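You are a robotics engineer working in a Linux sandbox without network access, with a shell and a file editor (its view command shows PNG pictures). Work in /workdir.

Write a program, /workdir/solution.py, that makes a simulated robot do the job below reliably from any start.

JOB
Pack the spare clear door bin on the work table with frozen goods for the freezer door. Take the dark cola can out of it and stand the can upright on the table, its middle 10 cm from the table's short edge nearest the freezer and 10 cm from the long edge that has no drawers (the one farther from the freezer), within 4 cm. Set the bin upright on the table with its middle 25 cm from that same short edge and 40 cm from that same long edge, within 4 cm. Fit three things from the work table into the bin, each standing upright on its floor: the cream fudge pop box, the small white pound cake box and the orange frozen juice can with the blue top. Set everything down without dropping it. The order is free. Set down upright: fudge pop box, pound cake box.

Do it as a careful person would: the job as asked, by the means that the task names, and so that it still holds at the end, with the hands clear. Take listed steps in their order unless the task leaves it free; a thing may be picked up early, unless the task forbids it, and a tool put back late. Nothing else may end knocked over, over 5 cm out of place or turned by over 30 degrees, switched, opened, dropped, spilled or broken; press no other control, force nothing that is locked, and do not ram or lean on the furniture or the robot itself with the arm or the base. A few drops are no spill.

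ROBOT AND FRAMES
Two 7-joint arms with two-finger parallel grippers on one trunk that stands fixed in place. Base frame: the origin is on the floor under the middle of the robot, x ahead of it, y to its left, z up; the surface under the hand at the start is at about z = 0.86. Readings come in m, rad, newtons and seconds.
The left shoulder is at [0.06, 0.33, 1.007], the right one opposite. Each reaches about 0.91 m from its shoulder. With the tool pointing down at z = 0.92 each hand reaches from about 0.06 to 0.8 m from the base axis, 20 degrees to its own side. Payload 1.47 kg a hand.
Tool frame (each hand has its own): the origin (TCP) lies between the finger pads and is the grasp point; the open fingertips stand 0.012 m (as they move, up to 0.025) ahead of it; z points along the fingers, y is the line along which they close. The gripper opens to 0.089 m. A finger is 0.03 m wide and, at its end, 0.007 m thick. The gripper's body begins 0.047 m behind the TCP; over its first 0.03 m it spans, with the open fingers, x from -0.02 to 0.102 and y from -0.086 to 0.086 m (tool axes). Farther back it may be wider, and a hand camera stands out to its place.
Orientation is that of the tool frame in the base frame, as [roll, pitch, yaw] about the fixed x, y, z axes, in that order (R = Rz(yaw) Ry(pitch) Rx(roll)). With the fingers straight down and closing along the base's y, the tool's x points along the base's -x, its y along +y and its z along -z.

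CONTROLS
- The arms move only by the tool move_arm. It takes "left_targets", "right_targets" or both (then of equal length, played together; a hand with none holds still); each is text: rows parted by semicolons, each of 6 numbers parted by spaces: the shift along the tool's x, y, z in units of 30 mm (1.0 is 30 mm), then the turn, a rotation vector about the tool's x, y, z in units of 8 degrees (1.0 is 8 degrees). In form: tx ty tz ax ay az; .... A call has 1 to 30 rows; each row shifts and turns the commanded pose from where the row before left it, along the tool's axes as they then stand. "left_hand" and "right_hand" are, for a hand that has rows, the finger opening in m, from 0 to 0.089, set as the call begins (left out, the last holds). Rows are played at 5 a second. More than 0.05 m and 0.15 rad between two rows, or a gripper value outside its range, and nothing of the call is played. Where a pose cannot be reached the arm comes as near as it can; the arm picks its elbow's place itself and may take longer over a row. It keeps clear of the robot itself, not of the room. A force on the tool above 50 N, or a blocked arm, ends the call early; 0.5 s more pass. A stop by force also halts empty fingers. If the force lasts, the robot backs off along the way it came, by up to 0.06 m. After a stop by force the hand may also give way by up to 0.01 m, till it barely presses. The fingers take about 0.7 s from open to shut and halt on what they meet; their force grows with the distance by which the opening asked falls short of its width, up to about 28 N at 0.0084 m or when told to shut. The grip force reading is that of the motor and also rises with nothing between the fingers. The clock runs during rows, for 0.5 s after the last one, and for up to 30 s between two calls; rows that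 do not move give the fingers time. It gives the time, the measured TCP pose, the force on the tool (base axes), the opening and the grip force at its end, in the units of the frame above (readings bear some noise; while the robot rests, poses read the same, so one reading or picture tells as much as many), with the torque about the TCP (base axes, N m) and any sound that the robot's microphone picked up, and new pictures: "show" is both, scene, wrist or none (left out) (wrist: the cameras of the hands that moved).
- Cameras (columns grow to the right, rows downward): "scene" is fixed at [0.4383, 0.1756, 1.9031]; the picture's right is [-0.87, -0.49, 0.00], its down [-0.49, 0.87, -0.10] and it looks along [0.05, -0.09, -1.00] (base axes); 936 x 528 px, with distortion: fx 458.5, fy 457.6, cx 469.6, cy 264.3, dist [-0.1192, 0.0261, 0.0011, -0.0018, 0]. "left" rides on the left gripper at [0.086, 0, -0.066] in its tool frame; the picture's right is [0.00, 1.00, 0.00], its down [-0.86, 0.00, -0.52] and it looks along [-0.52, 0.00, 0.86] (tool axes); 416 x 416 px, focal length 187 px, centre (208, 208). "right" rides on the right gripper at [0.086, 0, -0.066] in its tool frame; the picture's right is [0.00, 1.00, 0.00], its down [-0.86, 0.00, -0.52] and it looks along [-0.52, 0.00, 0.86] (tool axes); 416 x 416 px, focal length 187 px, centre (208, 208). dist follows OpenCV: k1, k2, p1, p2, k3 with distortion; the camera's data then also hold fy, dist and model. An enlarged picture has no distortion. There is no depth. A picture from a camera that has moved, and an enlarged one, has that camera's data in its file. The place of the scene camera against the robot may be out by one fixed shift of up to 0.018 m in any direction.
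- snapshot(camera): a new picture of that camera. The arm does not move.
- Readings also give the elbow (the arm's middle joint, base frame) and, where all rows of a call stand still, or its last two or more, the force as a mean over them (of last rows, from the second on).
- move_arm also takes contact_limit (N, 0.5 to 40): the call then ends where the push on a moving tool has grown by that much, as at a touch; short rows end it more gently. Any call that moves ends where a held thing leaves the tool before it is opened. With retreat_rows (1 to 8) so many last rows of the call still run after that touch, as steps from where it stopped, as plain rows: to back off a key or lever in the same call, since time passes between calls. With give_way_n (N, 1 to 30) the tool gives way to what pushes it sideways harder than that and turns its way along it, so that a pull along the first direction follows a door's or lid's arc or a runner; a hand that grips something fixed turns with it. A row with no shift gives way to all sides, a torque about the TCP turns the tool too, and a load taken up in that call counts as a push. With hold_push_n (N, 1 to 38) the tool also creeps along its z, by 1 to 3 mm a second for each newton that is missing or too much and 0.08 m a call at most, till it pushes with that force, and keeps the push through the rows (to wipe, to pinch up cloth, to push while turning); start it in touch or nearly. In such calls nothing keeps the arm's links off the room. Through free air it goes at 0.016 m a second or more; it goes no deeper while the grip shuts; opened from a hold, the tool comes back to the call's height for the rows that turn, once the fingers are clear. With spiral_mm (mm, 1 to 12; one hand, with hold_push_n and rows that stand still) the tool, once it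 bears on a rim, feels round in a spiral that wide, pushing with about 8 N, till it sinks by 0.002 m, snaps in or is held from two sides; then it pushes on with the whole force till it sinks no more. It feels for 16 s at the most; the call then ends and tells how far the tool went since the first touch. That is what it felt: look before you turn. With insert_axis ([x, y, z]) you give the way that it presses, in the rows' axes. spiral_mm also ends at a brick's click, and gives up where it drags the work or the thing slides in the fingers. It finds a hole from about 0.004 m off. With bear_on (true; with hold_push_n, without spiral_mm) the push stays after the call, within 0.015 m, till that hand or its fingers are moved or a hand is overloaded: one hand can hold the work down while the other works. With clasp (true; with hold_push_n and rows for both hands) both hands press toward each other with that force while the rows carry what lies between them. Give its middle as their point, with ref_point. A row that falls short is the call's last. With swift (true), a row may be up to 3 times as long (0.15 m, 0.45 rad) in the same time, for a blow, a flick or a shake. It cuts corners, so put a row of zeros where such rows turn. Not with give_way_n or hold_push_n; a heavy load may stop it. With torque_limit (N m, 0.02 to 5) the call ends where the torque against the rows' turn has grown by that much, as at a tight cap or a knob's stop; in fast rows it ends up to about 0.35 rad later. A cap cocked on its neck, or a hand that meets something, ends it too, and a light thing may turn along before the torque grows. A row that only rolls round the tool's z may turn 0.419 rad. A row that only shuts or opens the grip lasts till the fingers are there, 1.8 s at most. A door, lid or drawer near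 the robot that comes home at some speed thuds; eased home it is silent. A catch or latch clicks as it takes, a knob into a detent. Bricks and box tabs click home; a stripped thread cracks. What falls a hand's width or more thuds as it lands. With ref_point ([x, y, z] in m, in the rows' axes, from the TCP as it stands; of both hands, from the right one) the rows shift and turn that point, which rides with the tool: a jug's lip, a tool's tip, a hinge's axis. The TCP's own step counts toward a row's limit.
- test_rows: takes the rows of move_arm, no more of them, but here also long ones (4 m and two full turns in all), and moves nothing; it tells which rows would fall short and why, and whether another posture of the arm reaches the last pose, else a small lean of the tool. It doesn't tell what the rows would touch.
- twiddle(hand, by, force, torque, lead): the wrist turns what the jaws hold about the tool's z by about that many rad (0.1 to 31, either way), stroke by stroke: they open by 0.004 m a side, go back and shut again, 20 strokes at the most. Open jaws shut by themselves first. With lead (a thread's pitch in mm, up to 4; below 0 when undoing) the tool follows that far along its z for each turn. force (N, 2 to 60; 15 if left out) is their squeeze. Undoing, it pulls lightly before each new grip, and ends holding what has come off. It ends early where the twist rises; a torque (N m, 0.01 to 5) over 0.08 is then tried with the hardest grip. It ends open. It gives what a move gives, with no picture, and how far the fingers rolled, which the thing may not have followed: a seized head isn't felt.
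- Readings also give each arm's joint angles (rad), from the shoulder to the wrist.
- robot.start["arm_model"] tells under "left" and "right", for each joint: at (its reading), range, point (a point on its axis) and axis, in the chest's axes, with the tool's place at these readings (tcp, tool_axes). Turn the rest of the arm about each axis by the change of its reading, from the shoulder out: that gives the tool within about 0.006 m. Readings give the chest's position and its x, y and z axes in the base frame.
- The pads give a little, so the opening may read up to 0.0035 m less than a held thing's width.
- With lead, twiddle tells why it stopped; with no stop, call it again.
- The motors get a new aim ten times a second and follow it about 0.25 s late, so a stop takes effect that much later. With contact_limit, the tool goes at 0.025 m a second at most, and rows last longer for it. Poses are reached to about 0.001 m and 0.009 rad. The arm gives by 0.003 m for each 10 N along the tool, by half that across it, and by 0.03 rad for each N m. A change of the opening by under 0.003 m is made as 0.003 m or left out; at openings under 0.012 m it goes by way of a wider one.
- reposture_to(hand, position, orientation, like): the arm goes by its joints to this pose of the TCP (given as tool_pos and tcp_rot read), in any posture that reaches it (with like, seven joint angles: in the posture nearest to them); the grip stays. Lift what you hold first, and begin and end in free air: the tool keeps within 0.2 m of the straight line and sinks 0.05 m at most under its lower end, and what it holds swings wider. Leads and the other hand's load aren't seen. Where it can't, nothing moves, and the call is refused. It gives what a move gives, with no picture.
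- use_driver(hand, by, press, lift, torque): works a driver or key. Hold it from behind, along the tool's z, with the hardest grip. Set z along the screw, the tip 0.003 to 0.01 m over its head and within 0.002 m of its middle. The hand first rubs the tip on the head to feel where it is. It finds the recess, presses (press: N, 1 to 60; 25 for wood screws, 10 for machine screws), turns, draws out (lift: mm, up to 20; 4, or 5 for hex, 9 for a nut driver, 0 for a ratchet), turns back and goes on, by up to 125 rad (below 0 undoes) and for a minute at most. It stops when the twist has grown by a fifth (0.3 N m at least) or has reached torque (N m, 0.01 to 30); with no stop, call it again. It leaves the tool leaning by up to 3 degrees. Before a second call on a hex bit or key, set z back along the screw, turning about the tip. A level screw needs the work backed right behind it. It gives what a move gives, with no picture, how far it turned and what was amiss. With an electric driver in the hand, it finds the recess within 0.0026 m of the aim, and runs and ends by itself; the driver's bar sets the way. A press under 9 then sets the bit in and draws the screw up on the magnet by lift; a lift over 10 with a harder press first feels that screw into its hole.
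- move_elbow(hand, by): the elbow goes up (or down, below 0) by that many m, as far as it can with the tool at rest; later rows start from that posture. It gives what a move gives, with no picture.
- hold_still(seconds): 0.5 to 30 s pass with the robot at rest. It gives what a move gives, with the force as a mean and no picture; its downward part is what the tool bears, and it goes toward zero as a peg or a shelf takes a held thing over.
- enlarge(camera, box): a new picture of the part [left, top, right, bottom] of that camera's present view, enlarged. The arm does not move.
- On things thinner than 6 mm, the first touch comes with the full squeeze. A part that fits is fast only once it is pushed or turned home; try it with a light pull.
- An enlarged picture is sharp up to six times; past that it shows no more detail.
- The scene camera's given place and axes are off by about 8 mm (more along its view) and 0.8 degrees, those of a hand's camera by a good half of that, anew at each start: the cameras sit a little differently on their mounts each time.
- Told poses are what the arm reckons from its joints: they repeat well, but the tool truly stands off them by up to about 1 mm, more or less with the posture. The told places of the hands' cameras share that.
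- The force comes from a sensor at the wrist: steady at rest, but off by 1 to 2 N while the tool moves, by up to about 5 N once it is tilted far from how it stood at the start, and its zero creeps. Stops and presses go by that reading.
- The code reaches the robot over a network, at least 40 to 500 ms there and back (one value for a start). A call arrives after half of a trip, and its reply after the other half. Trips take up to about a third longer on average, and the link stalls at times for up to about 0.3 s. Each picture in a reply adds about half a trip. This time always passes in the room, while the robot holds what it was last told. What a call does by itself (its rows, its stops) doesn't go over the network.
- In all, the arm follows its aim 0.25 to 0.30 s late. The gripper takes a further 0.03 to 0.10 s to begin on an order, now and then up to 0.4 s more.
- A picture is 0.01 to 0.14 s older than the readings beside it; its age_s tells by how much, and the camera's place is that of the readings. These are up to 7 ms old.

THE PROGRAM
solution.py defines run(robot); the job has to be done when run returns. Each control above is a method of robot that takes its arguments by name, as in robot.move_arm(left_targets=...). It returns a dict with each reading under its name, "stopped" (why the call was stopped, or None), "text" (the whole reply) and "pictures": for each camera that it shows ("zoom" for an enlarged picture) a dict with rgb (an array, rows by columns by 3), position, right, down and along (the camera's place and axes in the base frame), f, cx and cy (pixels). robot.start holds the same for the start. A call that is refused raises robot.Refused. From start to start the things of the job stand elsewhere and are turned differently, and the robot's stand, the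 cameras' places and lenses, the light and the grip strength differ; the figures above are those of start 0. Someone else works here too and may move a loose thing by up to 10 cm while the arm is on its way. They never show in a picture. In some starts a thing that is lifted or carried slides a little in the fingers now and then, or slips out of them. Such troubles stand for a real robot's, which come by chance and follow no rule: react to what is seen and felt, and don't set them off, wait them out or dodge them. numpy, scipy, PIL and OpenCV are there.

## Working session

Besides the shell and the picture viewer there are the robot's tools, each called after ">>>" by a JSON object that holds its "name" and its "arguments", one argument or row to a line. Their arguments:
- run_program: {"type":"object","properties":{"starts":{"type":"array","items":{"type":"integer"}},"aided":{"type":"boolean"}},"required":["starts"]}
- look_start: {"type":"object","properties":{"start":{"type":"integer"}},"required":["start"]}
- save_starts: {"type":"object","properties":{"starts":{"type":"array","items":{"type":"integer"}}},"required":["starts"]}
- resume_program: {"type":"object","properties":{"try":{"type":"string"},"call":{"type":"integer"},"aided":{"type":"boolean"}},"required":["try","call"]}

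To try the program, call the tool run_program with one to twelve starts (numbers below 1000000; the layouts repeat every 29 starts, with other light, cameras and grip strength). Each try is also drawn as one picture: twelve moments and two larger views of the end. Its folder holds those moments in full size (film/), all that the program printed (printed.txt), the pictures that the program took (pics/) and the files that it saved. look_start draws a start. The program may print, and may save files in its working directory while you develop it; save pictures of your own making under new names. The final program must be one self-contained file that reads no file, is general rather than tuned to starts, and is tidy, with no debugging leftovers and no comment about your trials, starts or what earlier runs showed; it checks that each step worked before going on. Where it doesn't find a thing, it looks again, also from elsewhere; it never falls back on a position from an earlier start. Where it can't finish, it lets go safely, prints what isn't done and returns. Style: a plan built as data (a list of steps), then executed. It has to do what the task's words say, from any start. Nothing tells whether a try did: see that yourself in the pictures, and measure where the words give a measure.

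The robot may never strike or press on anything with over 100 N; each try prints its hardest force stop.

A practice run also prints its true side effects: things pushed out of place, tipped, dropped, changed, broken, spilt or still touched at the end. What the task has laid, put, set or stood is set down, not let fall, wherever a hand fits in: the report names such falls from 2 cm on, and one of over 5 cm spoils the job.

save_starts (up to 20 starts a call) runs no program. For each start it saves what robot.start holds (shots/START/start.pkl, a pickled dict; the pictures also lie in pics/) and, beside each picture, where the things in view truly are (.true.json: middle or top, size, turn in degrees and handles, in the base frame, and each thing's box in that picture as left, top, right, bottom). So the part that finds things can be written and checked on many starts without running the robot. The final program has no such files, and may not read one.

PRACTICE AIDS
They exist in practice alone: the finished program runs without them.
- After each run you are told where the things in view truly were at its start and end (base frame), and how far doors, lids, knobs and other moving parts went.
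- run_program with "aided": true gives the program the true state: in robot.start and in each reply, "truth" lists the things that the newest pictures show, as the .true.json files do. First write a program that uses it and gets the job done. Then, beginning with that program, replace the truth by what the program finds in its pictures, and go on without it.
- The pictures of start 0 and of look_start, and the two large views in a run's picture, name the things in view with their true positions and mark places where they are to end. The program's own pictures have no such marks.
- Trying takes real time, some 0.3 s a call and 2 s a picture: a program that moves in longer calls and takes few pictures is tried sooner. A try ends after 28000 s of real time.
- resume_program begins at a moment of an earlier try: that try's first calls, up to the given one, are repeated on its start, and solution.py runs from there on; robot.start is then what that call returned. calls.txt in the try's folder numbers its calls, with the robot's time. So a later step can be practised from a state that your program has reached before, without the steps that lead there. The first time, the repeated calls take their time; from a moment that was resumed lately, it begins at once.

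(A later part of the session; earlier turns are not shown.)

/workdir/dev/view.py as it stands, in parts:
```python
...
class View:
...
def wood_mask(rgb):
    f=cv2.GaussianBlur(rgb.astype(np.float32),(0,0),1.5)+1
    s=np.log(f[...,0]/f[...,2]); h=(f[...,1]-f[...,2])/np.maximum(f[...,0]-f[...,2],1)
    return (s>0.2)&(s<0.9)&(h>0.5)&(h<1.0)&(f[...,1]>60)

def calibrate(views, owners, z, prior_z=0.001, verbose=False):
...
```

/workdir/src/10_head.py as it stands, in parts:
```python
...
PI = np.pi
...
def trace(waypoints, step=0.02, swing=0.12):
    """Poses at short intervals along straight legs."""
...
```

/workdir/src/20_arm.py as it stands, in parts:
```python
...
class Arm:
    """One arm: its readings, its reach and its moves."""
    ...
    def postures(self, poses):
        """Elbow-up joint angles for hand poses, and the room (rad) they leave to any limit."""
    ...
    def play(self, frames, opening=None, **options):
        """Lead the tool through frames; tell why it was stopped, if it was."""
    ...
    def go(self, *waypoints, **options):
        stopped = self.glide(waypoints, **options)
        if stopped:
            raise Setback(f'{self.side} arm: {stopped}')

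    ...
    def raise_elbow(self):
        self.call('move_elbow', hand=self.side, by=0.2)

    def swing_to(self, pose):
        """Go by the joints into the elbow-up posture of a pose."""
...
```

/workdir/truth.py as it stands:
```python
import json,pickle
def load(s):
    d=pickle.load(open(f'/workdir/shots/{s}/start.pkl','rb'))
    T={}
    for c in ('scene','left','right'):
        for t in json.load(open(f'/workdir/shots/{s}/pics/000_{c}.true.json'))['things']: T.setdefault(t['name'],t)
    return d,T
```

View /tmp/a.png

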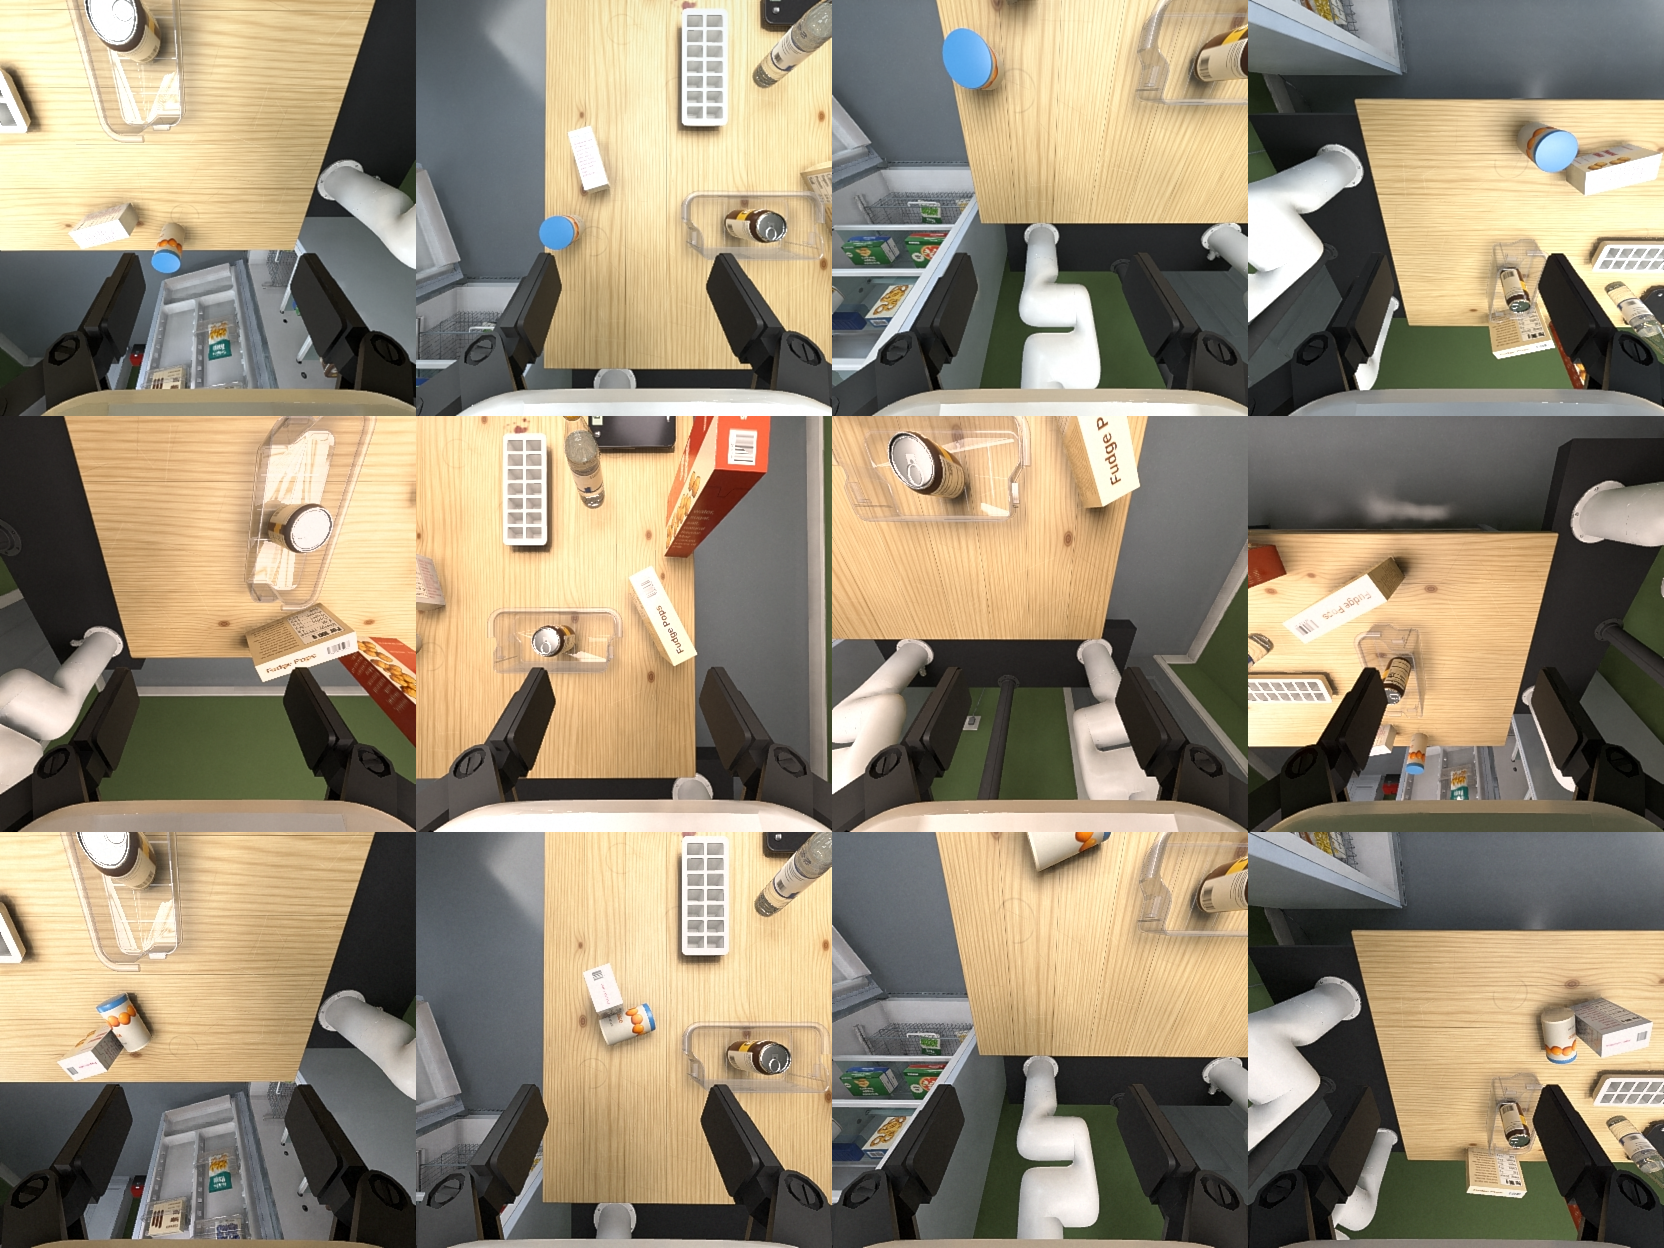

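```bash
cd /workdir; cat > dev/e4.py <<'E'
import pickle
SURVEY={'left':[[.48,.22,1.22,1.5*PI,-.25],[.58,.30,1.22,PI,-.55],[.36,.33,1.22,PI,-.45],[.46,.42,1.22,.5*PI,-.25]],
 'right':[[.45,-.02,1.22,.5*PI,-.25],[.55,-.10,1.24,PI,-.55],[.36,-.12,1.22,PI,-.45],[.44,-.22,1.22,1.5*PI,-.25]]}
def run(robot):
    arms={s:Arm(robot,s) for s in SURVEY}
    out=[];T={t['name']:t for t in robot.start['truth']}
    for s,a in arms.items():
        a.raise_elbow()
        p=a.aim.copy(); p[0,3]=max(p[0,3],0.38); p[2,3]=1.2
        a.play([a.aim+(p-a.aim)*k/5 for k in range(1,6)])
        a.swing_to(np.array([.40,a.outside*.33,1.22,PI,0]))
    for s,a in arms.items():
        for p in SURVEY[s]:
            a.go(np.array(p),show='wrist')
            out.append((s,a.reply['pictures'][s],a.tool,a.opening))
            for t in a.reply['truth']: T[t['name']]=t
    pickle.dump((out,T),open('survey.pkl','wb'))
E
cat src/10_head.py src/20_arm.py dev/e4.py > solution.py
```

```text
(no output)
```

>>> {"name": "run_program", "arguments": {
  "starts": [0,1,2,3,4,5,6,7,8,9,10,11],
  "aided": true
}}

```text
start 0: the program crashed; ended at 30 s after 11 calls; force stops 0; side effects: none; picture: runs/008_start0/film.png
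truly, at the start (base frame, m): drink can middle [0.56, 0.031, 0.921], turned 90.0 degrees; work table top [0.9, 0.1, 0.86], turned 90.0 degrees; door bin middle [0.562, 0.031, 0.908], turned 90.0 degrees; fudge pop box middle [0.531, -0.24, 0.922], turned -170.0 degrees; spare door bin top [0.56, 0.031, 0.863], turned 90.0 degrees; pound cake box middle [0.614, 0.316, 0.922], turned 134.0 degrees; frozen juice can middle [0.42, 0.473, 0.915], turned -178.0 degrees
truly, at the end (base frame, m): drink can middle [0.56, 0.031, 0.921], turned 90.0 degrees; work table top [0.9, 0.1, 0.86], turned 90.0 degrees; door bin middle [0.562, 0.031, 0.908], turned 90.0 degrees; fudge pop box middle [0.531, -0.24, 0.922], turned -170.0 degrees; pound cake box middle [0.614, 0.316, 0.922], turned 134.0 degrees; frozen juice can middle [0.42, 0.473, 0.915], turned -178.0 degrees
Traceback (most recent call last):
  File "solution.py", line 253, in run
    a.go(np.array(p),show='wrist')
    ~~~~^^^^^^^^^^^^^^^^^^^^^^^^^^
  File "solution.py", line 217, in go
    raise Setback(f'{self.side} arm: {stopped}')
<run_path>.Setback: right arm: the arm fell short

start 1: the program crashed; ended at 29 s after 11 calls; force stops 0; side effects: none; picture: runs/008_start1/film.png
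truly, at the start (base frame, m): drink can middle [0.641, 0.1, 0.921], turned 90.0 degrees; work table top [0.9, 0.1, 0.86], turned 90.0 degrees; door bin middle [0.643, 0.1, 0.908], turned 90.0 degrees; fudge pop box middle [0.7, -0.17, 0.922], turned 159.0 degrees; spare door bin top [0.641, 0.1, 0.863], turned 90.0 degrees; pound cake box middle [0.418, 0.334, 0.922], turned 47.0 degrees; frozen juice can middle [0.543, 0.431, 0.915], turned -89.0 degrees
truly, at the end (base frame, m): drink can middle [0.641, 0.1, 0.921], turned 90.0 degrees; work table top [0.9, 0.1, 0.86], turned 90.0 degrees; door bin middle [0.643, 0.1, 0.908], turned 90.0 degrees; fudge pop box middle [0.7, -0.17, 0.922], turned 159.0 degrees; spare door bin top [0.641, 0.1, 0.863], turned 90.0 degrees; pound cake box middle [0.418, 0.334, 0.922], turned 47.0 degrees; frozen juice can middle [0.543, 0.431, 0.915], turned -89.0 degrees
Traceback (most recent call last):
  File "solution.py", line 253, in run
    a.go(np.array(p),show='wrist')
    ~~~~^^^^^^^^^^^^^^^^^^^^^^^^^^
  File "solution.py", line 217, in go
    raise Setback(f'{self.side} arm: {stopped}')
<run_path>.Setback: right arm: the arm fell short

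start 2: the program crashed; ended at 31 s after 11 calls; force stops 0; side effects: none; picture: runs/008_start2/film.png
truly, at the start (base frame, m): drink can middle [0.61, 0.058, 0.921], turned 90.0 degrees; work table top [0.95, 0.1, 0.86], turned 90.0 degrees; door bin middle [0.612, 0.058, 0.908], turned 90.0 degrees; fudge pop box middle [0.497, -0.274, 0.922], turned 1.0 degrees; spare door bin top [0.61, 0.058, 0.863], turned 90.0 degrees; pound cake box middle [0.746, 0.222, 0.922], turned 73.0 degrees; frozen juice can middle [0.41, 0.462, 0.915], turned 88.0 degrees
truly, at the end (base frame, m): drink can middle [0.61, 0.058, 0.921], turned 90.0 degrees; work table top [0.95, 0.1, 0.86], turned 90.0 degrees; door bin middle [0.612, 0.058, 0.908], turned 90.0 degrees; fudge pop box middle [0.497, -0.274, 0.922], turned 1.0 degrees; pound cake box middle [0.746, 0.222, 0.922], turned 73.0 degrees; frozen juice can middle [0.41, 0.462, 0.915], turned 88.0 degrees
Traceback (most recent call last):
  File "solution.py", line 253, in run
    a.go(np.array(p),show='wrist')
    ~~~~^^^^^^^^^^^^^^^^^^^^^^^^^^
  File "solution.py", line 217, in go
    raise Setback(f'{self.side} arm: {stopped}')
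<run_path>.Setback: right arm: the arm fell short

start 3: the program crashed; ended at 32 s after 11 calls; force stops 0; side effects: none; picture: runs/008_start3/film.png
truly, at the start (base frame, m): drink can middle [0.593, 0.1, 0.921], turned 90.0 degrees; work table top [0.9, 0.1, 0.86], turned 90.0 degrees; door bin middle [0.595, 0.1, 0.908], turned 90.0 degrees; fudge pop box middle [0.511, -0.127, 0.922], turned 180.0 degrees; spare door bin top [0.593, 0.1, 0.863], turned 90.0 degrees; pound cake box middle [0.518, 0.467, 0.922], turned -83.0 degrees; frozen juice can middle [0.458, 0.343, 0.915], turned -171.0 degrees; cloth drawer middle [0.582, 0.299, 0.734], slid to -0.0 (shut 0.0, open 0.36)
truly, at the end (base frame, m): drink can middle [0.593, 0.1, 0.921], turned 90.0 degrees; work table top [0.9, 0.1, 0.86], turned 90.0 degrees; door bin middle [0.595, 0.1, 0.908], turned 90.0 degrees; fudge pop box middle [0.511, -0.127, 0.922], turned 180.0 degrees; spare door bin top [0.593, 0.1, 0.863], turned 90.0 degrees; pound cake box middle [0.518, 0.467, 0.922], turned -83.0 degrees; frozen juice can middle [0.458, 0.343, 0.915], turned -171.0 degrees
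truly, parts that move: cloth drawer slides from 0 (shut) to 360 (open) mm: -0 at the start, -0 to -0 on the way, -0 at the end
Traceback (most recent call last):
  File "solution.py", line 253, in run
    a.go(np.array(p),show='wrist')
    ~~~~^^^^^^^^^^^^^^^^^^^^^^^^^^
  File "solution.py", line 217, in go
    raise Setback(f'{self.side} arm: {stopped}')
<run_path>.Setback: right arm: the arm fell short

start 4: the program crashed; ended at 29 s after 11 calls; force stops 0; side effects: none; picture: runs/008_start4/film.png
truly, at the start (base frame, m): drink can middle [0.56, 0.034, 0.921], turned 90.0 degrees; work table top [0.9, 0.1, 0.86], turned 90.0 degrees; door bin middle [0.563, 0.034, 0.908], turned 90.0 degrees; fudge pop box middle [0.609, -0.192, 0.922], turned 27.0 degrees; spare door bin top [0.56, 0.034, 0.863], turned 90.0 degrees; pound cake box middle [0.697, 0.38, 0.897], turned 50.0 degrees; frozen juice can middle [0.547, 0.431, 0.915], turned 98.0 degrees
truly, at the end (base frame, m): drink can middle [0.56, 0.034, 0.921], turned 90.0 degrees; work table top [0.9, 0.1, 0.86], turned 90.0 degrees; door bin middle [0.563, 0.034, 0.908], turned 90.0 degrees; fudge pop box middle [0.609, -0.192, 0.922], turned 27.0 degrees; pound cake box middle [0.697, 0.38, 0.897], turned 50.0 degrees; frozen juice can middle [0.547, 0.431, 0.915], turned 98.0 degrees
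Traceback (most recent call last):
  File "solution.py", line 253, in run
    a.go(np.array(p),show='wrist')
    ~~~~^^^^^^^^^^^^^^^^^^^^^^^^^^
  File "solution.py", line 217, in go
    raise Setback(f'{self.side} arm: {stopped}')
<run_path>.Setback: right arm: the arm fell short

start 5: the program crashed; ended at 30 s after 11 calls; force stops 0; side effects: none; picture: runs/008_start5/film.png
truly, at the start (base frame, m): drink can middle [0.649, 0.15, 0.921], turned 90.0 degrees; work table top [0.95, 0.15, 0.86], turned 90.0 degrees; door bin middle [0.651, 0.15, 0.908], turned 90.0 degrees; fudge pop box middle [0.618, -0.142, 0.922], turned 138.0 degrees; spare door bin top [0.649, 0.15, 0.863], turned 90.0 degrees; pound cake box middle [0.866, 0.454, 0.922], turned 51.0 degrees; frozen juice can middle [0.716, 0.436, 0.915], turned -97.0 degrees
truly, at the end (base frame, m): drink can middle [0.649, 0.15, 0.921], turned 90.0 degrees; work table top [0.95, 0.15, 0.86], turned 90.0 degrees; door bin middle [0.651, 0.15, 0.908], turned 90.0 degrees; fudge pop box middle [0.618, -0.142, 0.922], turned 138.0 degrees; spare door bin top [0.649, 0.15, 0.863], turned 90.0 degrees; pound cake box middle [0.866, 0.454, 0.922], turned 51.0 degrees; frozen juice can middle [0.716, 0.436, 0.915], turned -97.0 degrees
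Traceback (most recent call last):
  File "solution.py", line 253, in run
    a.go(np.array(p),show='wrist')
    ~~~~^^^^^^^^^^^^^^^^^^^^^^^^^^
  File "solution.py", line 217, in go
    raise Setback(f'{self.side} arm: {stopped}')
<run_path>.Setback: right arm: the arm fell short

start 6: the program crashed; ended at 30 s after 11 calls; force stops 0; side effects: none; picture: runs/008_start6/film.png
truly, at the start (base frame, m): drink can middle [0.56, 0.033, 0.921], turned 90.0 degrees; work table top [0.9, 0.1, 0.86], turned 90.0 degrees; door bin middle [0.562, 0.033, 0.908], turned 90.0 degrees; fudge pop box middle [0.53, -0.241, 0.922], turned -10.0 degrees; spare door bin top [0.56, 0.033, 0.863], turned 90.0 degrees; pound cake box middle [0.684, 0.34, 0.922], turned 19.0 degrees; frozen juice can middle [0.627, 0.296, 0.891], turned -164.0 degrees
truly, at the end (base frame, m): drink can middle [0.56, 0.033, 0.921], turned 90.0 degrees; work table top [0.9, 0.1, 0.86], turned 90.0 degrees; door bin middle [0.562, 0.033, 0.908], turned 90.0 degrees; fudge pop box middle [0.53, -0.241, 0.922], turned -10.0 degrees; pound cake box middle [0.684, 0.34, 0.922], turned 19.0 degrees; frozen juice can middle [0.627, 0.296, 0.891], turned -164.0 degrees
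Traceback (most recent call last):
  File "solution.py", line 253, in run
    a.go(np.array(p),show='wrist')
    ~~~~^^^^^^^^^^^^^^^^^^^^^^^^^^
  File "solution.py", line 217, in go
    raise Setback(f'{self.side} arm: {stopped}')
<run_path>.Setback: right arm: the arm fell short

start 7: the program crashed; ended at 30 s after 11 calls; force stops 0; side effects: none; picture: runs/008_start7/film.png
truly, at the start (base frame, m): drink can middle [0.56, 0.13, 0.921], turned 90.0 degrees; work table top [0.9, 0.1, 0.86], turned 90.0 degrees; door bin middle [0.562, 0.13, 0.908], turned 90.0 degrees; fudge pop box middle [0.55, -0.19, 0.922], turned -114.0 degrees; spare door bin top [0.56, 0.13, 0.863], turned 90.0 degrees; pound cake box middle [0.67, 0.435, 0.922], turned 150.0 degrees; frozen juice can middle [0.432, 0.348, 0.915], turned -3.0 degrees; chicken bite box middle [0.84, -0.16, 0.995], turned 176.0 degrees
truly, at the end (base frame, m): drink can middle [0.56, 0.13, 0.921], turned 90.0 degrees; work table top [0.9, 0.1, 0.86], turned 90.0 degrees; door bin middle [0.562, 0.13, 0.908], turned 90.0 degrees; fudge pop box middle [0.55, -0.19, 0.922], turned -114.0 degrees; spare door bin top [0.56, 0.13, 0.863], turned 90.0 degrees; pound cake box middle [0.67, 0.435, 0.922], turned 150.0 degrees; frozen juice can middle [0.432, 0.348, 0.915], turned -3.0 degrees
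Traceback (most recent call last):
  File "solution.py", line 253, in run
    a.go(np.array(p),show='wrist')
    ~~~~^^^^^^^^^^^^^^^^^^^^^^^^^^
  File "solution.py", line 217, in go
    raise Setback(f'{self.side} arm: {stopped}')
<run_path>.Setback: right arm: the arm fell short

start 8: the program crashed; ended at 32 s after 11 calls; force stops 0; side effects: none; picture: runs/008_start8/film.png
truly, at the start (base frame, m): drink can middle [0.675, 0.1, 0.921], turned 90.0 degrees; work table top [0.95, 0.1, 0.86], turned 90.0 degrees; door bin middle [0.678, 0.1, 0.908], turned 90.0 degrees; fudge pop box middle [0.546, -0.145, 0.922], turned -31.0 degrees; spare door bin top [0.675, 0.1, 0.863], turned 90.0 degrees; pound cake box middle [0.895, 0.453, 0.922], turned 104.0 degrees; frozen juice can middle [0.343, 0.267, 0.915], turned -78.0 degrees
truly, at the end (base frame, m): drink can middle [0.675, 0.1, 0.921], turned 90.0 degrees; work table top [0.95, 0.1, 0.86], turned 90.0 degrees; door bin middle [0.678, 0.1, 0.908], turned 90.0 degrees; fudge pop box middle [0.546, -0.145, 0.922], turned -31.0 degrees; spare door bin top [0.675, 0.1, 0.863], turned 90.0 degrees; pound cake box middle [0.895, 0.453, 0.922], turned 104.0 degrees; frozen juice can middle [0.343, 0.267, 0.915], turned -78.0 degrees
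Traceback (most recent call last):
  File "solution.py", line 253, in run
    a.go(np.array(p),show='wrist')
    ~~~~^^^^^^^^^^^^^^^^^^^^^^^^^^
  File "solution.py", line 217, in go
    raise Setback(f'{self.side} arm: {stopped}')
<run_path>.Setback: right arm: the arm fell short

start 9: the program crashed; ended at 30 s after 11 calls; force stops 0; side effects: none; picture: runs/008_start9/film.png
truly, at the start (base frame, m): drink can middle [0.61, 0.053, 0.921], turned 90.0 degrees; work table top [0.95, 0.1, 0.86], turned 90.0 degrees; door bin middle [0.612, 0.053, 0.908], turned 90.0 degrees; fudge pop box middle [0.564, -0.224, 0.922], turned 151.0 degrees; spare door bin top [0.61, 0.053, 0.863], turned 90.0 degrees; pound cake box middle [0.818, 0.422, 0.922], turned 65.0 degrees; frozen juice can middle [0.549, 0.462, 0.915], turned 177.0 degrees
truly, at the end (base frame, m): drink can middle [0.61, 0.053, 0.921], turned 90.0 degrees; work table top [0.95, 0.1, 0.86], turned 90.0 degrees; door bin middle [0.612, 0.053, 0.908], turned 90.0 degrees; fudge pop box middle [0.564, -0.224, 0.922], turned 151.0 degrees; pound cake box middle [0.818, 0.422, 0.922], turned 65.0 degrees; frozen juice can middle [0.549, 0.462, 0.915], turned 177.0 degrees
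Traceback (most recent call last):
  File "solution.py", line 253, in run
    a.go(np.array(p),show='wrist')
    ~~~~^^^^^^^^^^^^^^^^^^^^^^^^^^
  File "solution.py", line 217, in go
    raise Setback(f'{self.side} arm: {stopped}')
<run_path>.Setback: right arm: the arm fell short

start 10: the program crashed; ended at 30 s after 11 calls; force stops 0; side effects: none; picture: runs/008_start10/film.png
truly, at the start (base frame, m): drink can middle [0.56, 0.135, 0.921], turned 90.0 degrees; work table top [0.9, 0.1, 0.86], turned 90.0 degrees; door bin middle [0.562, 0.135, 0.908], turned 90.0 degrees; fudge pop box middle [0.283, -0.054, 0.922], turned -89.0 degrees; spare door bin top [0.56, 0.135, 0.863], turned 90.0 degrees; pound cake box middle [0.643, 0.464, 0.922], turned 41.0 degrees; frozen juice can middle [0.452, 0.352, 0.915], turned 2.0 degrees
truly, at the end (base frame, m): drink can middle [0.56, 0.135, 0.921], turned 90.0 degrees; work table top [0.9, 0.1, 0.86], turned 90.0 degrees; door bin middle [0.562, 0.135, 0.908], turned 90.0 degrees; fudge pop box middle [0.283, -0.054, 0.922], turned -89.0 degrees; spare door bin top [0.56, 0.135, 0.863], turned 90.0 degrees; pound cake box middle [0.643, 0.464, 0.922], turned 41.0 degrees; frozen juice can middle [0.452, 0.352, 0.915], turned 2.0 degrees
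Traceback (most recent call last):
  File "solution.py", line 253, in run
    a.go(np.array(p),show='wrist')
    ~~~~^^^^^^^^^^^^^^^^^^^^^^^^^^
  File "solution.py", line 217, in go
    raise Setback(f'{self.side} arm: {stopped}')
<run_path>.Setback: right arm: the arm fell short

start 11: the program crashed; ended at 29 s after 11 calls; force stops 0; side effects: none; picture: runs/008_start11/film.png
truly, at the start (base frame, m): drink can middle [0.607, 0.15, 0.921], turned 90.0 degrees; work table top [0.9, 0.15, 0.86], turned 90.0 degrees; door bin middle [0.609, 0.15, 0.908], turned 90.0 degrees; fudge pop box middle [0.526, -0.06, 0.922], turned 178.0 degrees; spare door bin top [0.607, 0.15, 0.863], turned 90.0 degrees; pound cake box middle [0.656, 0.417, 0.922], turned -21.0 degrees; frozen juice can middle [0.453, 0.494, 0.915], turned -89.0 degrees
truly, at the end (base frame, m): drink can middle [0.607, 0.15, 0.921], turned 90.0 degrees; work table top [0.9, 0.15, 0.86], turned 90.0 degrees; door bin middle [0.609, 0.15, 0.908], turned 90.0 degrees; fudge pop box middle [0.526, -0.06, 0.922], turned 178.0 degrees; spare door bin top [0.607, 0.15, 0.863], turned 90.0 degrees; pound cake box middle [0.656, 0.417, 0.922], turned -21.0 degrees; frozen juice can middle [0.453, 0.494, 0.915], turned -89.0 degrees
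Traceback (most recent call last):
  File "solution.py", line 253, in run
    a.go(np.array(p),show='wrist')
    ~~~~^^^^^^^^^^^^^^^^^^^^^^^^^^
  File "solution.py", line 217, in go
    raise Setback(f'{self.side} arm: {stopped}')
<run_path>.Setback: right arm: the arm fell short
```

```bash
cd /workdir; cat > /tmp/t.py <<'E'
import sys,time,types; sys.path[:0]=['/workdir','/workdir/dev']
exec(open('solution.py').read())
from truth import load
np.set_printoptions(precision=2,suppress=True,linewidth=150)
d,T=load(0)
for side,P in SURVEY.items():
    a=Arm(types.SimpleNamespace(start=d),side); P=np.array([[.40,a.outside*.33,1.22,PI,0]]+P);print(a.postures(P)[1],a.postures(trace(P))[1].min())
E
python3 /tmp/t.py; sed -i 's/\[.45,-.02,1.22,.5\*PI,-.25\]/[.42,-.06,1.20,.5*PI,-.2]/' dev/e4.py; cat src/10_head.py src/20_arm.py dev/e4.py > solution.py; python3 /tmp/t.py; rm -rf runs/008*
```

```text
[0.93 0.53 0.9  0.87 0.65] 0.5312446436572589
[ 0.93 -1.    0.85  1.05  0.86] -1.0
[0.93 0.53 0.9  0.87 0.65] 0.5312446436572589
[0.93 0.47 0.85 1.05 0.86] 0.41660153445183945
```

>>> {"name": "run_program", "arguments": {
  "starts": [0],
  "aided": true
}}

```text
start 0: the program ran to its end; ended at 39 s after 14 calls; force stops 0; side effects: none; picture: runs/009_start0/film.png
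truly, at the start (base frame, m): drink can middle [0.56, 0.031, 0.921], turned 90.0 degrees; work table top [0.9, 0.1, 0.86], turned 90.0 degrees; door bin middle [0.562, 0.031, 0.908], turned 90.0 degrees; fudge pop box middle [0.531, -0.24, 0.922], turned -170.0 degrees; spare door bin top [0.56, 0.031, 0.863], turned 90.0 degrees; pound cake box middle [0.614, 0.316, 0.922], turned 134.0 degrees; frozen juice can middle [0.42, 0.473, 0.915], turned -178.0 degrees
truly, at the end (base frame, m): drink can middle [0.56, 0.031, 0.921], turned 90.0 degrees; work table top [0.9, 0.1, 0.86], turned 90.0 degrees; door bin middle [0.562, 0.031, 0.908], turned 90.0 degrees; fudge pop box middle [0.531, -0.24, 0.922], turned -170.0 degrees; pound cake box middle [0.614, 0.316, 0.922], turned 134.0 degrees; frozen juice can middle [0.42, 0.473, 0.915], turned -178.0 degrees
```

>>> {"name": "run_program", "arguments": {
  "starts": [1,2,4,5,6,7,10,16,26],
  "aided": true
}}

```text
start 1: the program ran to its end; ended at 38 s after 14 calls; force stops 0; side effects: none; picture: runs/010_start1/film.png
truly, at the start (base frame, m): drink can middle [0.641, 0.1, 0.921], turned 90.0 degrees; work table top [0.9, 0.1, 0.86], turned 90.0 degrees; door bin middle [0.643, 0.1, 0.908], turned 90.0 degrees; fudge pop box middle [0.7, -0.17, 0.922], turned 159.0 degrees; spare door bin top [0.641, 0.1, 0.863], turned 90.0 degrees; pound cake box middle [0.418, 0.334, 0.922], turned 47.0 degrees; frozen juice can middle [0.543, 0.431, 0.915], turned -89.0 degrees
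truly, at the end (base frame, m): drink can middle [0.641, 0.1, 0.921], turned 90.0 degrees; work table top [0.9, 0.1, 0.86], turned 90.0 degrees; door bin middle [0.643, 0.1, 0.908], turned 90.0 degrees; fudge pop box middle [0.7, -0.17, 0.922], turned 159.0 degrees; spare door bin top [0.641, 0.1, 0.863], turned 90.0 degrees; pound cake box middle [0.418, 0.334, 0.922], turned 47.0 degrees; frozen juice can middle [0.543, 0.431, 0.915], turned -89.0 degrees

start 2: the program ran to its end; ended at 41 s after 14 calls; force stops 0; side effects: none; picture: runs/010_start2/film.png
truly, at the start (base frame, m): drink can middle [0.61, 0.058, 0.921], turned 90.0 degrees; work table top [0.95, 0.1, 0.86], turned 90.0 degrees; door bin middle [0.612, 0.058, 0.908], turned 90.0 degrees; fudge pop box middle [0.497, -0.274, 0.922], turned 1.0 degrees; spare door bin top [0.61, 0.058, 0.863], turned 90.0 degrees; pound cake box middle [0.746, 0.222, 0.922], turned 73.0 degrees; frozen juice can middle [0.41, 0.462, 0.915], turned 88.0 degrees
truly, at the end (base frame, m): drink can middle [0.61, 0.058, 0.921], turned 90.0 degrees; work table top [0.95, 0.1, 0.86], turned 90.0 degrees; door bin middle [0.612, 0.058, 0.908], turned 90.0 degrees; fudge pop box middle [0.497, -0.274, 0.922], turned 1.0 degrees; spare door bin top [0.61, 0.058, 0.863], turned 90.0 degrees; pound cake box middle [0.746, 0.222, 0.922], turned 73.0 degrees; frozen juice can middle [0.41, 0.462, 0.915], turned 88.0 degrees

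start 4: the program ran to its end; ended at 38 s after 14 calls; force stops 0; side effects: none; picture: runs/010_start4/film.png
truly, at the start (base frame, m): drink can middle [0.56, 0.034, 0.921], turned 90.0 degrees; work table top [0.9, 0.1, 0.86], turned 90.0 degrees; door bin middle [0.563, 0.034, 0.908], turned 90.0 degrees; fudge pop box middle [0.609, -0.192, 0.922], turned 27.0 degrees; spare door bin top [0.56, 0.034, 0.863], turned 90.0 degrees; pound cake box middle [0.697, 0.38, 0.897], turned 50.0 degrees; frozen juice can middle [0.547, 0.431, 0.915], turned 98.0 degrees
truly, at the end (base frame, m): drink can middle [0.56, 0.034, 0.921], turned 90.0 degrees; work table top [0.9, 0.1, 0.86], turned 90.0 degrees; door bin middle [0.563, 0.034, 0.908], turned 90.0 degrees; fudge pop box middle [0.609, -0.192, 0.922], turned 27.0 degrees; pound cake box middle [0.697, 0.38, 0.897], turned 50.0 degrees; frozen juice can middle [0.547, 0.431, 0.915], turned 98.0 degrees

start 5: the program ran to its end; ended at 38 s after 14 calls; force stops 0; side effects: none; picture: runs/010_start5/film.png
truly, at the start (base frame, m): drink can middle [0.649, 0.15, 0.921], turned 90.0 degrees; work table top [0.95, 0.15, 0.86], turned 90.0 degrees; door bin middle [0.651, 0.15, 0.908], turned 90.0 degrees; fudge pop box middle [0.618, -0.142, 0.922], turned 138.0 degrees; spare door bin top [0.649, 0.15, 0.863], turned 90.0 degrees; pound cake box middle [0.866, 0.454, 0.922], turned 51.0 degrees; frozen juice can middle [0.716, 0.436, 0.915], turned -97.0 degrees
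truly, at the end (base frame, m): drink can middle [0.649, 0.15, 0.921], turned 90.0 degrees; work table top [0.95, 0.15, 0.86], turned 90.0 degrees; door bin middle [0.651, 0.15, 0.908], turned 90.0 degrees; fudge pop box middle [0.618, -0.142, 0.922], turned 138.0 degrees; spare door bin top [0.649, 0.15, 0.863], turned 90.0 degrees; pound cake box middle [0.866, 0.454, 0.922], turned 51.0 degrees; frozen juice can middle [0.716, 0.436, 0.915], turned -97.0 degrees

start 6: the program ran to its end; ended at 39 s after 14 calls; force stops 0; side effects: none; picture: runs/010_start6/film.png
truly, at the start (base frame, m): drink can middle [0.56, 0.033, 0.921], turned 90.0 degrees; work table top [0.9, 0.1, 0.86], turned 90.0 degrees; door bin middle [0.562, 0.033, 0.908], turned 90.0 degrees; fudge pop box middle [0.53, -0.241, 0.922], turned -10.0 degrees; spare door bin top [0.56, 0.033, 0.863], turned 90.0 degrees; pound cake box middle [0.684, 0.34, 0.922], turned 19.0 degrees; frozen juice can middle [0.627, 0.296, 0.891], turned -164.0 degrees
truly, at the end (base frame, m): drink can middle [0.56, 0.033, 0.921], turned 90.0 degrees; work table top [0.9, 0.1, 0.86], turned 90.0 degrees; door bin middle [0.562, 0.033, 0.908], turned 90.0 degrees; fudge pop box middle [0.53, -0.241, 0.922], turned -10.0 degrees; pound cake box middle [0.684, 0.34, 0.922], turned 19.0 degrees; frozen juice can middle [0.627, 0.296, 0.891], turned -164.0 degrees

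start 7: the program ran to its end; ended at 39 s after 14 calls; force stops 0; side effects: none; picture: runs/010_start7/film.png
truly, at the start (base frame, m): drink can middle [0.56, 0.13, 0.921], turned 90.0 degrees; work table top [0.9, 0.1, 0.86], turned 90.0 degrees; door bin middle [0.562, 0.13, 0.908], turned 90.0 degrees; fudge pop box middle [0.55, -0.19, 0.922], turned -114.0 degrees; spare door bin top [0.56, 0.13, 0.863], turned 90.0 degrees; pound cake box middle [0.67, 0.435, 0.922], turned 150.0 degrees; frozen juice can middle [0.432, 0.348, 0.915], turned -3.0 degrees; chicken bite box middle [0.84, -0.16, 0.995], turned 176.0 degrees
truly, at the end (base frame, m): drink can middle [0.56, 0.13, 0.921], turned 90.0 degrees; door bin middle [0.562, 0.13, 0.908], turned 90.0 degrees; fudge pop box middle [0.55, -0.19, 0.922], turned -114.0 degrees; spare door bin top [0.56, 0.13, 0.863], turned 90.0 degrees; pound cake box middle [0.67, 0.435, 0.922], turned 150.0 degrees; frozen juice can middle [0.432, 0.348, 0.915], turned -3.0 degrees

start 10: the program ran to its end; ended at 39 s after 14 calls; force stops 0; side effects: none; picture: runs/010_start10/film.png
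truly, at the start (base frame, m): drink can middle [0.56, 0.135, 0.921], turned 90.0 degrees; work table top [0.9, 0.1, 0.86], turned 90.0 degrees; door bin middle [0.562, 0.135, 0.908], turned 90.0 degrees; fudge pop box middle [0.283, -0.054, 0.922], turned -89.0 degrees; spare door bin top [0.56, 0.135, 0.863], turned 90.0 degrees; pound cake box middle [0.643, 0.464, 0.922], turned 41.0 degrees; frozen juice can middle [0.452, 0.352, 0.915], turned 2.0 degrees
truly, at the end (base frame, m): drink can middle [0.56, 0.135, 0.921], turned 90.0 degrees; work table top [0.9, 0.1, 0.86], turned 90.0 degrees; door bin middle [0.562, 0.135, 0.908], turned 90.0 degrees; fudge pop box middle [0.283, -0.054, 0.922], turned -89.0 degrees; spare door bin top [0.56, 0.135, 0.863], turned 90.0 degrees; pound cake box middle [0.643, 0.464, 0.922], turned 41.0 degrees; frozen juice can middle [0.452, 0.352, 0.915], turned 2.0 degrees

start 16: the program ran to its end; ended at 45 s after 14 calls; force stops 0; side effects: none; picture: runs/010_start16/film.png
truly, at the start (base frame, m): drink can middle [0.666, 0.1, 0.921], turned 90.0 degrees; work table top [0.9, 0.1, 0.86], turned 90.0 degrees; door bin middle [0.668, 0.1, 0.908], turned 90.0 degrees; fudge pop box middle [0.764, -0.163, 0.922], turned -125.0 degrees; spare door bin top [0.666, 0.1, 0.863], turned 90.0 degrees; pound cake box middle [0.707, 0.423, 0.922], turned -155.0 degrees; frozen juice can middle [0.511, 0.329, 0.915], turned 4.0 degrees
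truly, at the end (base frame, m): drink can middle [0.666, 0.1, 0.921], turned 90.0 degrees; work table top [0.9, 0.1, 0.86], turned 90.0 degrees; door bin middle [0.668, 0.1, 0.908], turned 90.0 degrees; fudge pop box middle [0.764, -0.163, 0.922], turned -125.0 degrees; spare door bin top [0.666, 0.1, 0.863], turned 90.0 degrees; pound cake box middle [0.707, 0.423, 0.922], turned -155.0 degrees; frozen juice can middle [0.511, 0.329, 0.915], turned 4.0 degrees

start 26: the program ran to its end; ended at 37 s after 14 calls; force stops 0; side effects: none; picture: runs/010_start26/film.png
truly, at the start (base frame, m): drink can middle [0.706, 0.1, 0.921], turned 90.0 degrees; work table top [0.95, 0.1, 0.86], turned 90.0 degrees; door bin middle [0.708, 0.1, 0.908], turned 90.0 degrees; fudge pop box middle [0.605, -0.134, 0.922], turned -177.0 degrees; spare door bin top [0.706, 0.1, 0.863], turned 90.0 degrees; pound cake box middle [0.592, 0.323, 0.922], turned 85.0 degrees; frozen juice can middle [0.478, 0.316, 0.915], turned -178.0 degrees
truly, at the end (base frame, m): drink can middle [0.706, 0.1, 0.921], turned 90.0 degrees; work table top [0.95, 0.1, 0.86], turned 90.0 degrees; door bin middle [0.708, 0.1, 0.908], turned 90.0 degrees; fudge pop box middle [0.605, -0.134, 0.922], turned -177.0 degrees; spare door bin top [0.706, 0.1, 0.863], turned 90.0 degrees; pound cake box middle [0.592, 0.323, 0.922], turned 85.0 degrees; frozen juice can middle [0.478, 0.316, 0.915], turned -178.0 degrees
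```

```bash
cd /workdir; cat > /tmp/t.py <<'E'
import sys,pickle,time,glob; sys.path[:0]=['/workdir','/workdir/dev']
from view import *
np.set_printoptions(suppress=True,linewidth=150,precision=1)
ims=[]
for f in sorted(glob.glob('runs/*/survey.pkl')):
    out,T=pickle.load(open(f,'rb'))
    V=[View(o[1]) for o in out]; t=time.time()
    m,z=calibrate(V,[o[0] for o in out],0.86,prior_z=0.01)
    print(f[5:16],m['left']*1000,m['right']*1000,round(z,4),round(time.time()-t,1))
    if len(ims)<1 and 'start16' in f: ims.append(np.vstack([np.hstack([v.rgb[...,::-1] for v in V[i:i+4]]) for i in (0,4)]))
cv2.imwrite('/tmp/a.png',ims[0])
E
python3 /tmp/t.py
```

```text
009_start0/ [ 2.6 -4.7 -6.  -6.5 -7.5  0.9] [ 6.4 -3.3 -4.4  5.8  3.3  9.5] 0.8583 3.6
010_start1/ [ 1.2  3.3 -9.4  4.7  8.  -2.1] [ 2.8  1.6 -3.8 -3.1  1.  -1.8] 0.8578 3.9
010_start10 [ 0.8 -0.2  4.  -3.8  1.   5.9] [ 0.2  1.   0.6  1.3  3.3 -4.1] 0.8535 4.5
010_start16 [ 1.5  3.  -0.4 -2.6 -3.1  3.6] [ 1.   1.3 -6.8  0.9 -4.4  3.2] 0.8596 4.2
010_start2/ [-0.3 -2.2  0.8 -3.7 -6.2  1.4] [ 2.3 -1.4  3.1 -2.8 -7.5 -1.3] 0.8621 3.5
010_start26 [-5.1  1.   8.  -0.7 -7.8 -3.7] [ 1.7  2.2 -1.8  2.2 -5.4 -3.6] 0.8569 2.2
010_start4/ [-6.3 -4.3  2.5 -0.6  2.1 -2.6] [-1.6 -2.7  1.6 -1.5  0.   5.2] 0.8577 3.4
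010_start5/ [ 5.   0.7  0.6 -3.   4.4  1.1] [ 5.3  1.9  6.2 -0.3  2.3 -3.1] 0.8584 3.6
010_start6/ [ 0.2 -1.8  6.4  1.1 -2.8 -2.9] [ 3.9  1.8 -5.1 -1.5  0.1 -2.9] 0.8636 4.1
010_start7/ [-0.7  1.2  0.1 -3.  -6.4 -1. ] [ 6.3 -0.3 -2.2  0.1  5.9 -3.4] 0.8575 4.2
```

View /tmp/a.png

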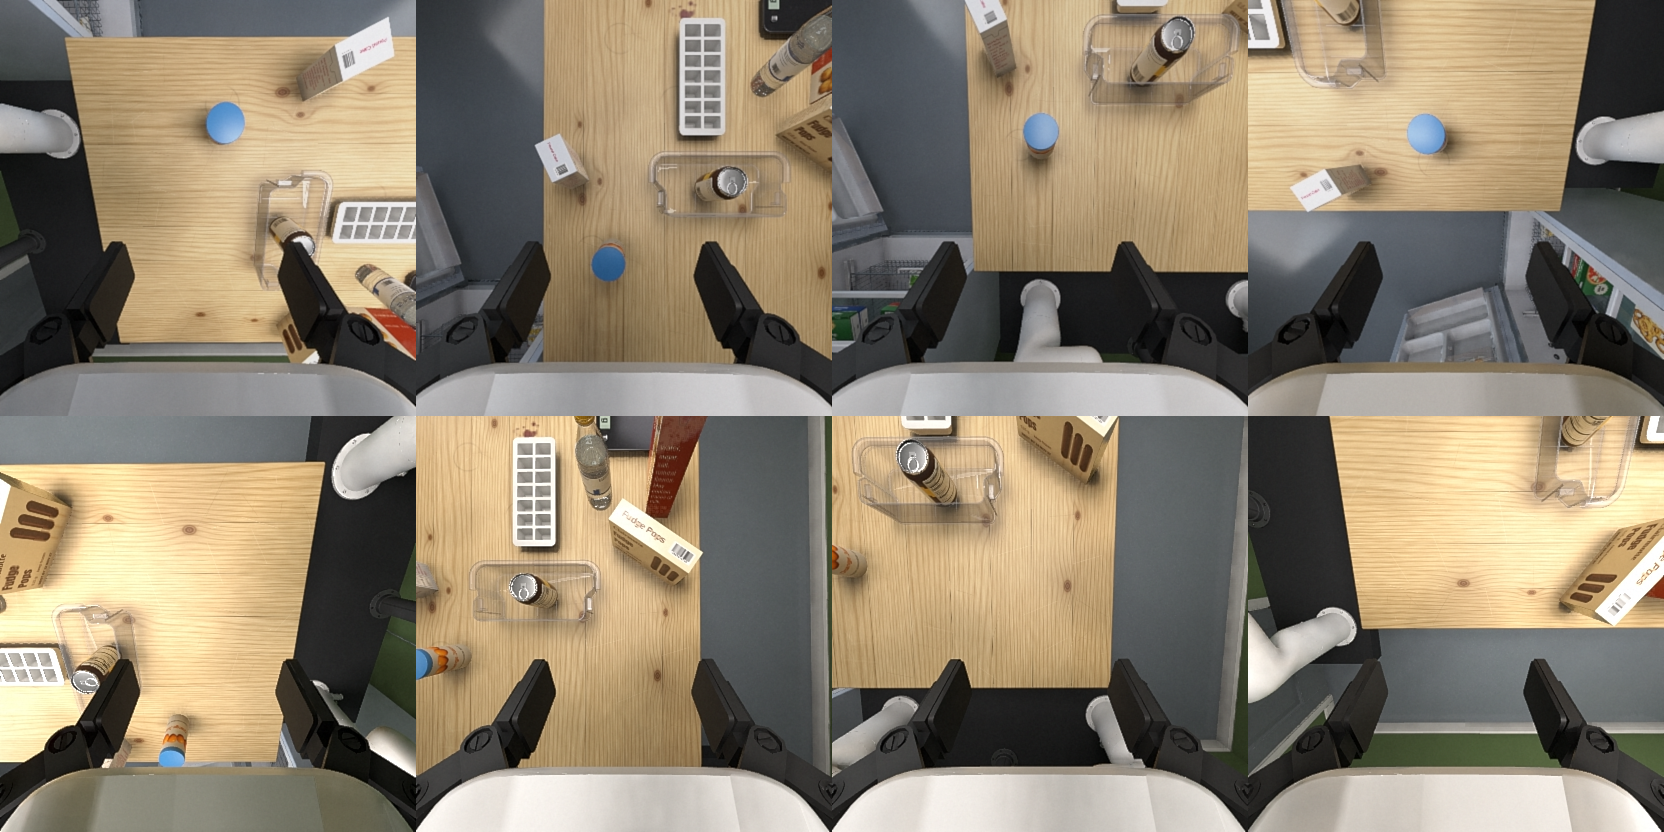

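```bash
cd /workdir; cat > /tmp/t.py <<'E'
import sys,pickle,time,glob; sys.path[:0]=['/workdir','/workdir/dev']
from view import *
rows=[]
pics=[pickle.load(open('runs/005_start0/w0.pkl','rb')),pickle.load(open('runs/010_start4/survey.pkl','rb'))[0][1][1],pickle.load(open('runs/010_start16/survey.pkl','rb'))[0][4][1],pickle.load(open('runs/010_start6/survey.pkl','rb'))[0][5][1]]
for p in pics:
    rgb=p['rgb']; m=wood_mask(rgb); m[300:]=0
    L=np.log(cv2.GaussianBlur(rgb.astype(np.float32),(0,0),0.7)+10)
    w=np.median(L[m],0); H=(L-cv2.GaussianBlur(L,(0,0),3))[cv2.erode(m.astype(np.uint8),np.ones((9,9)))>0]
    H=H[np.abs(H).max(1)<0.15]
    e=np.linalg.eigh(np.cov(H.T))[1][:,-1]; print(np.exp(w).round(),e/e[2])
    L-=w; k=e[1]/e[2]
    g=lambda a,s:np.repeat(np.clip(128+a*s,0,255).astype(np.uint8)[...,None],3,2)
    rows.append(np.hstack([rgb[...,::-1],g(k*L[...,2]-L[...,1],700),g(L[...,2]-(L[...,0]+L[...,1])/2,500),g(L[...,2],300)])[:300])
cv2.imwrite('/tmp/a.png',np.vstack(rows))
E
python3 /tmp/t.py
```

```text
[214. 191. 149.] [0.66062137 0.80383591 1.        ]
[261. 241. 187.] [0.62148323 0.81470043 1.        ]
[251. 215. 162.] [0.64082626 0.81231924 1.        ]
[211. 187. 145.] [0.72236847 0.82416459 1.        ]
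```

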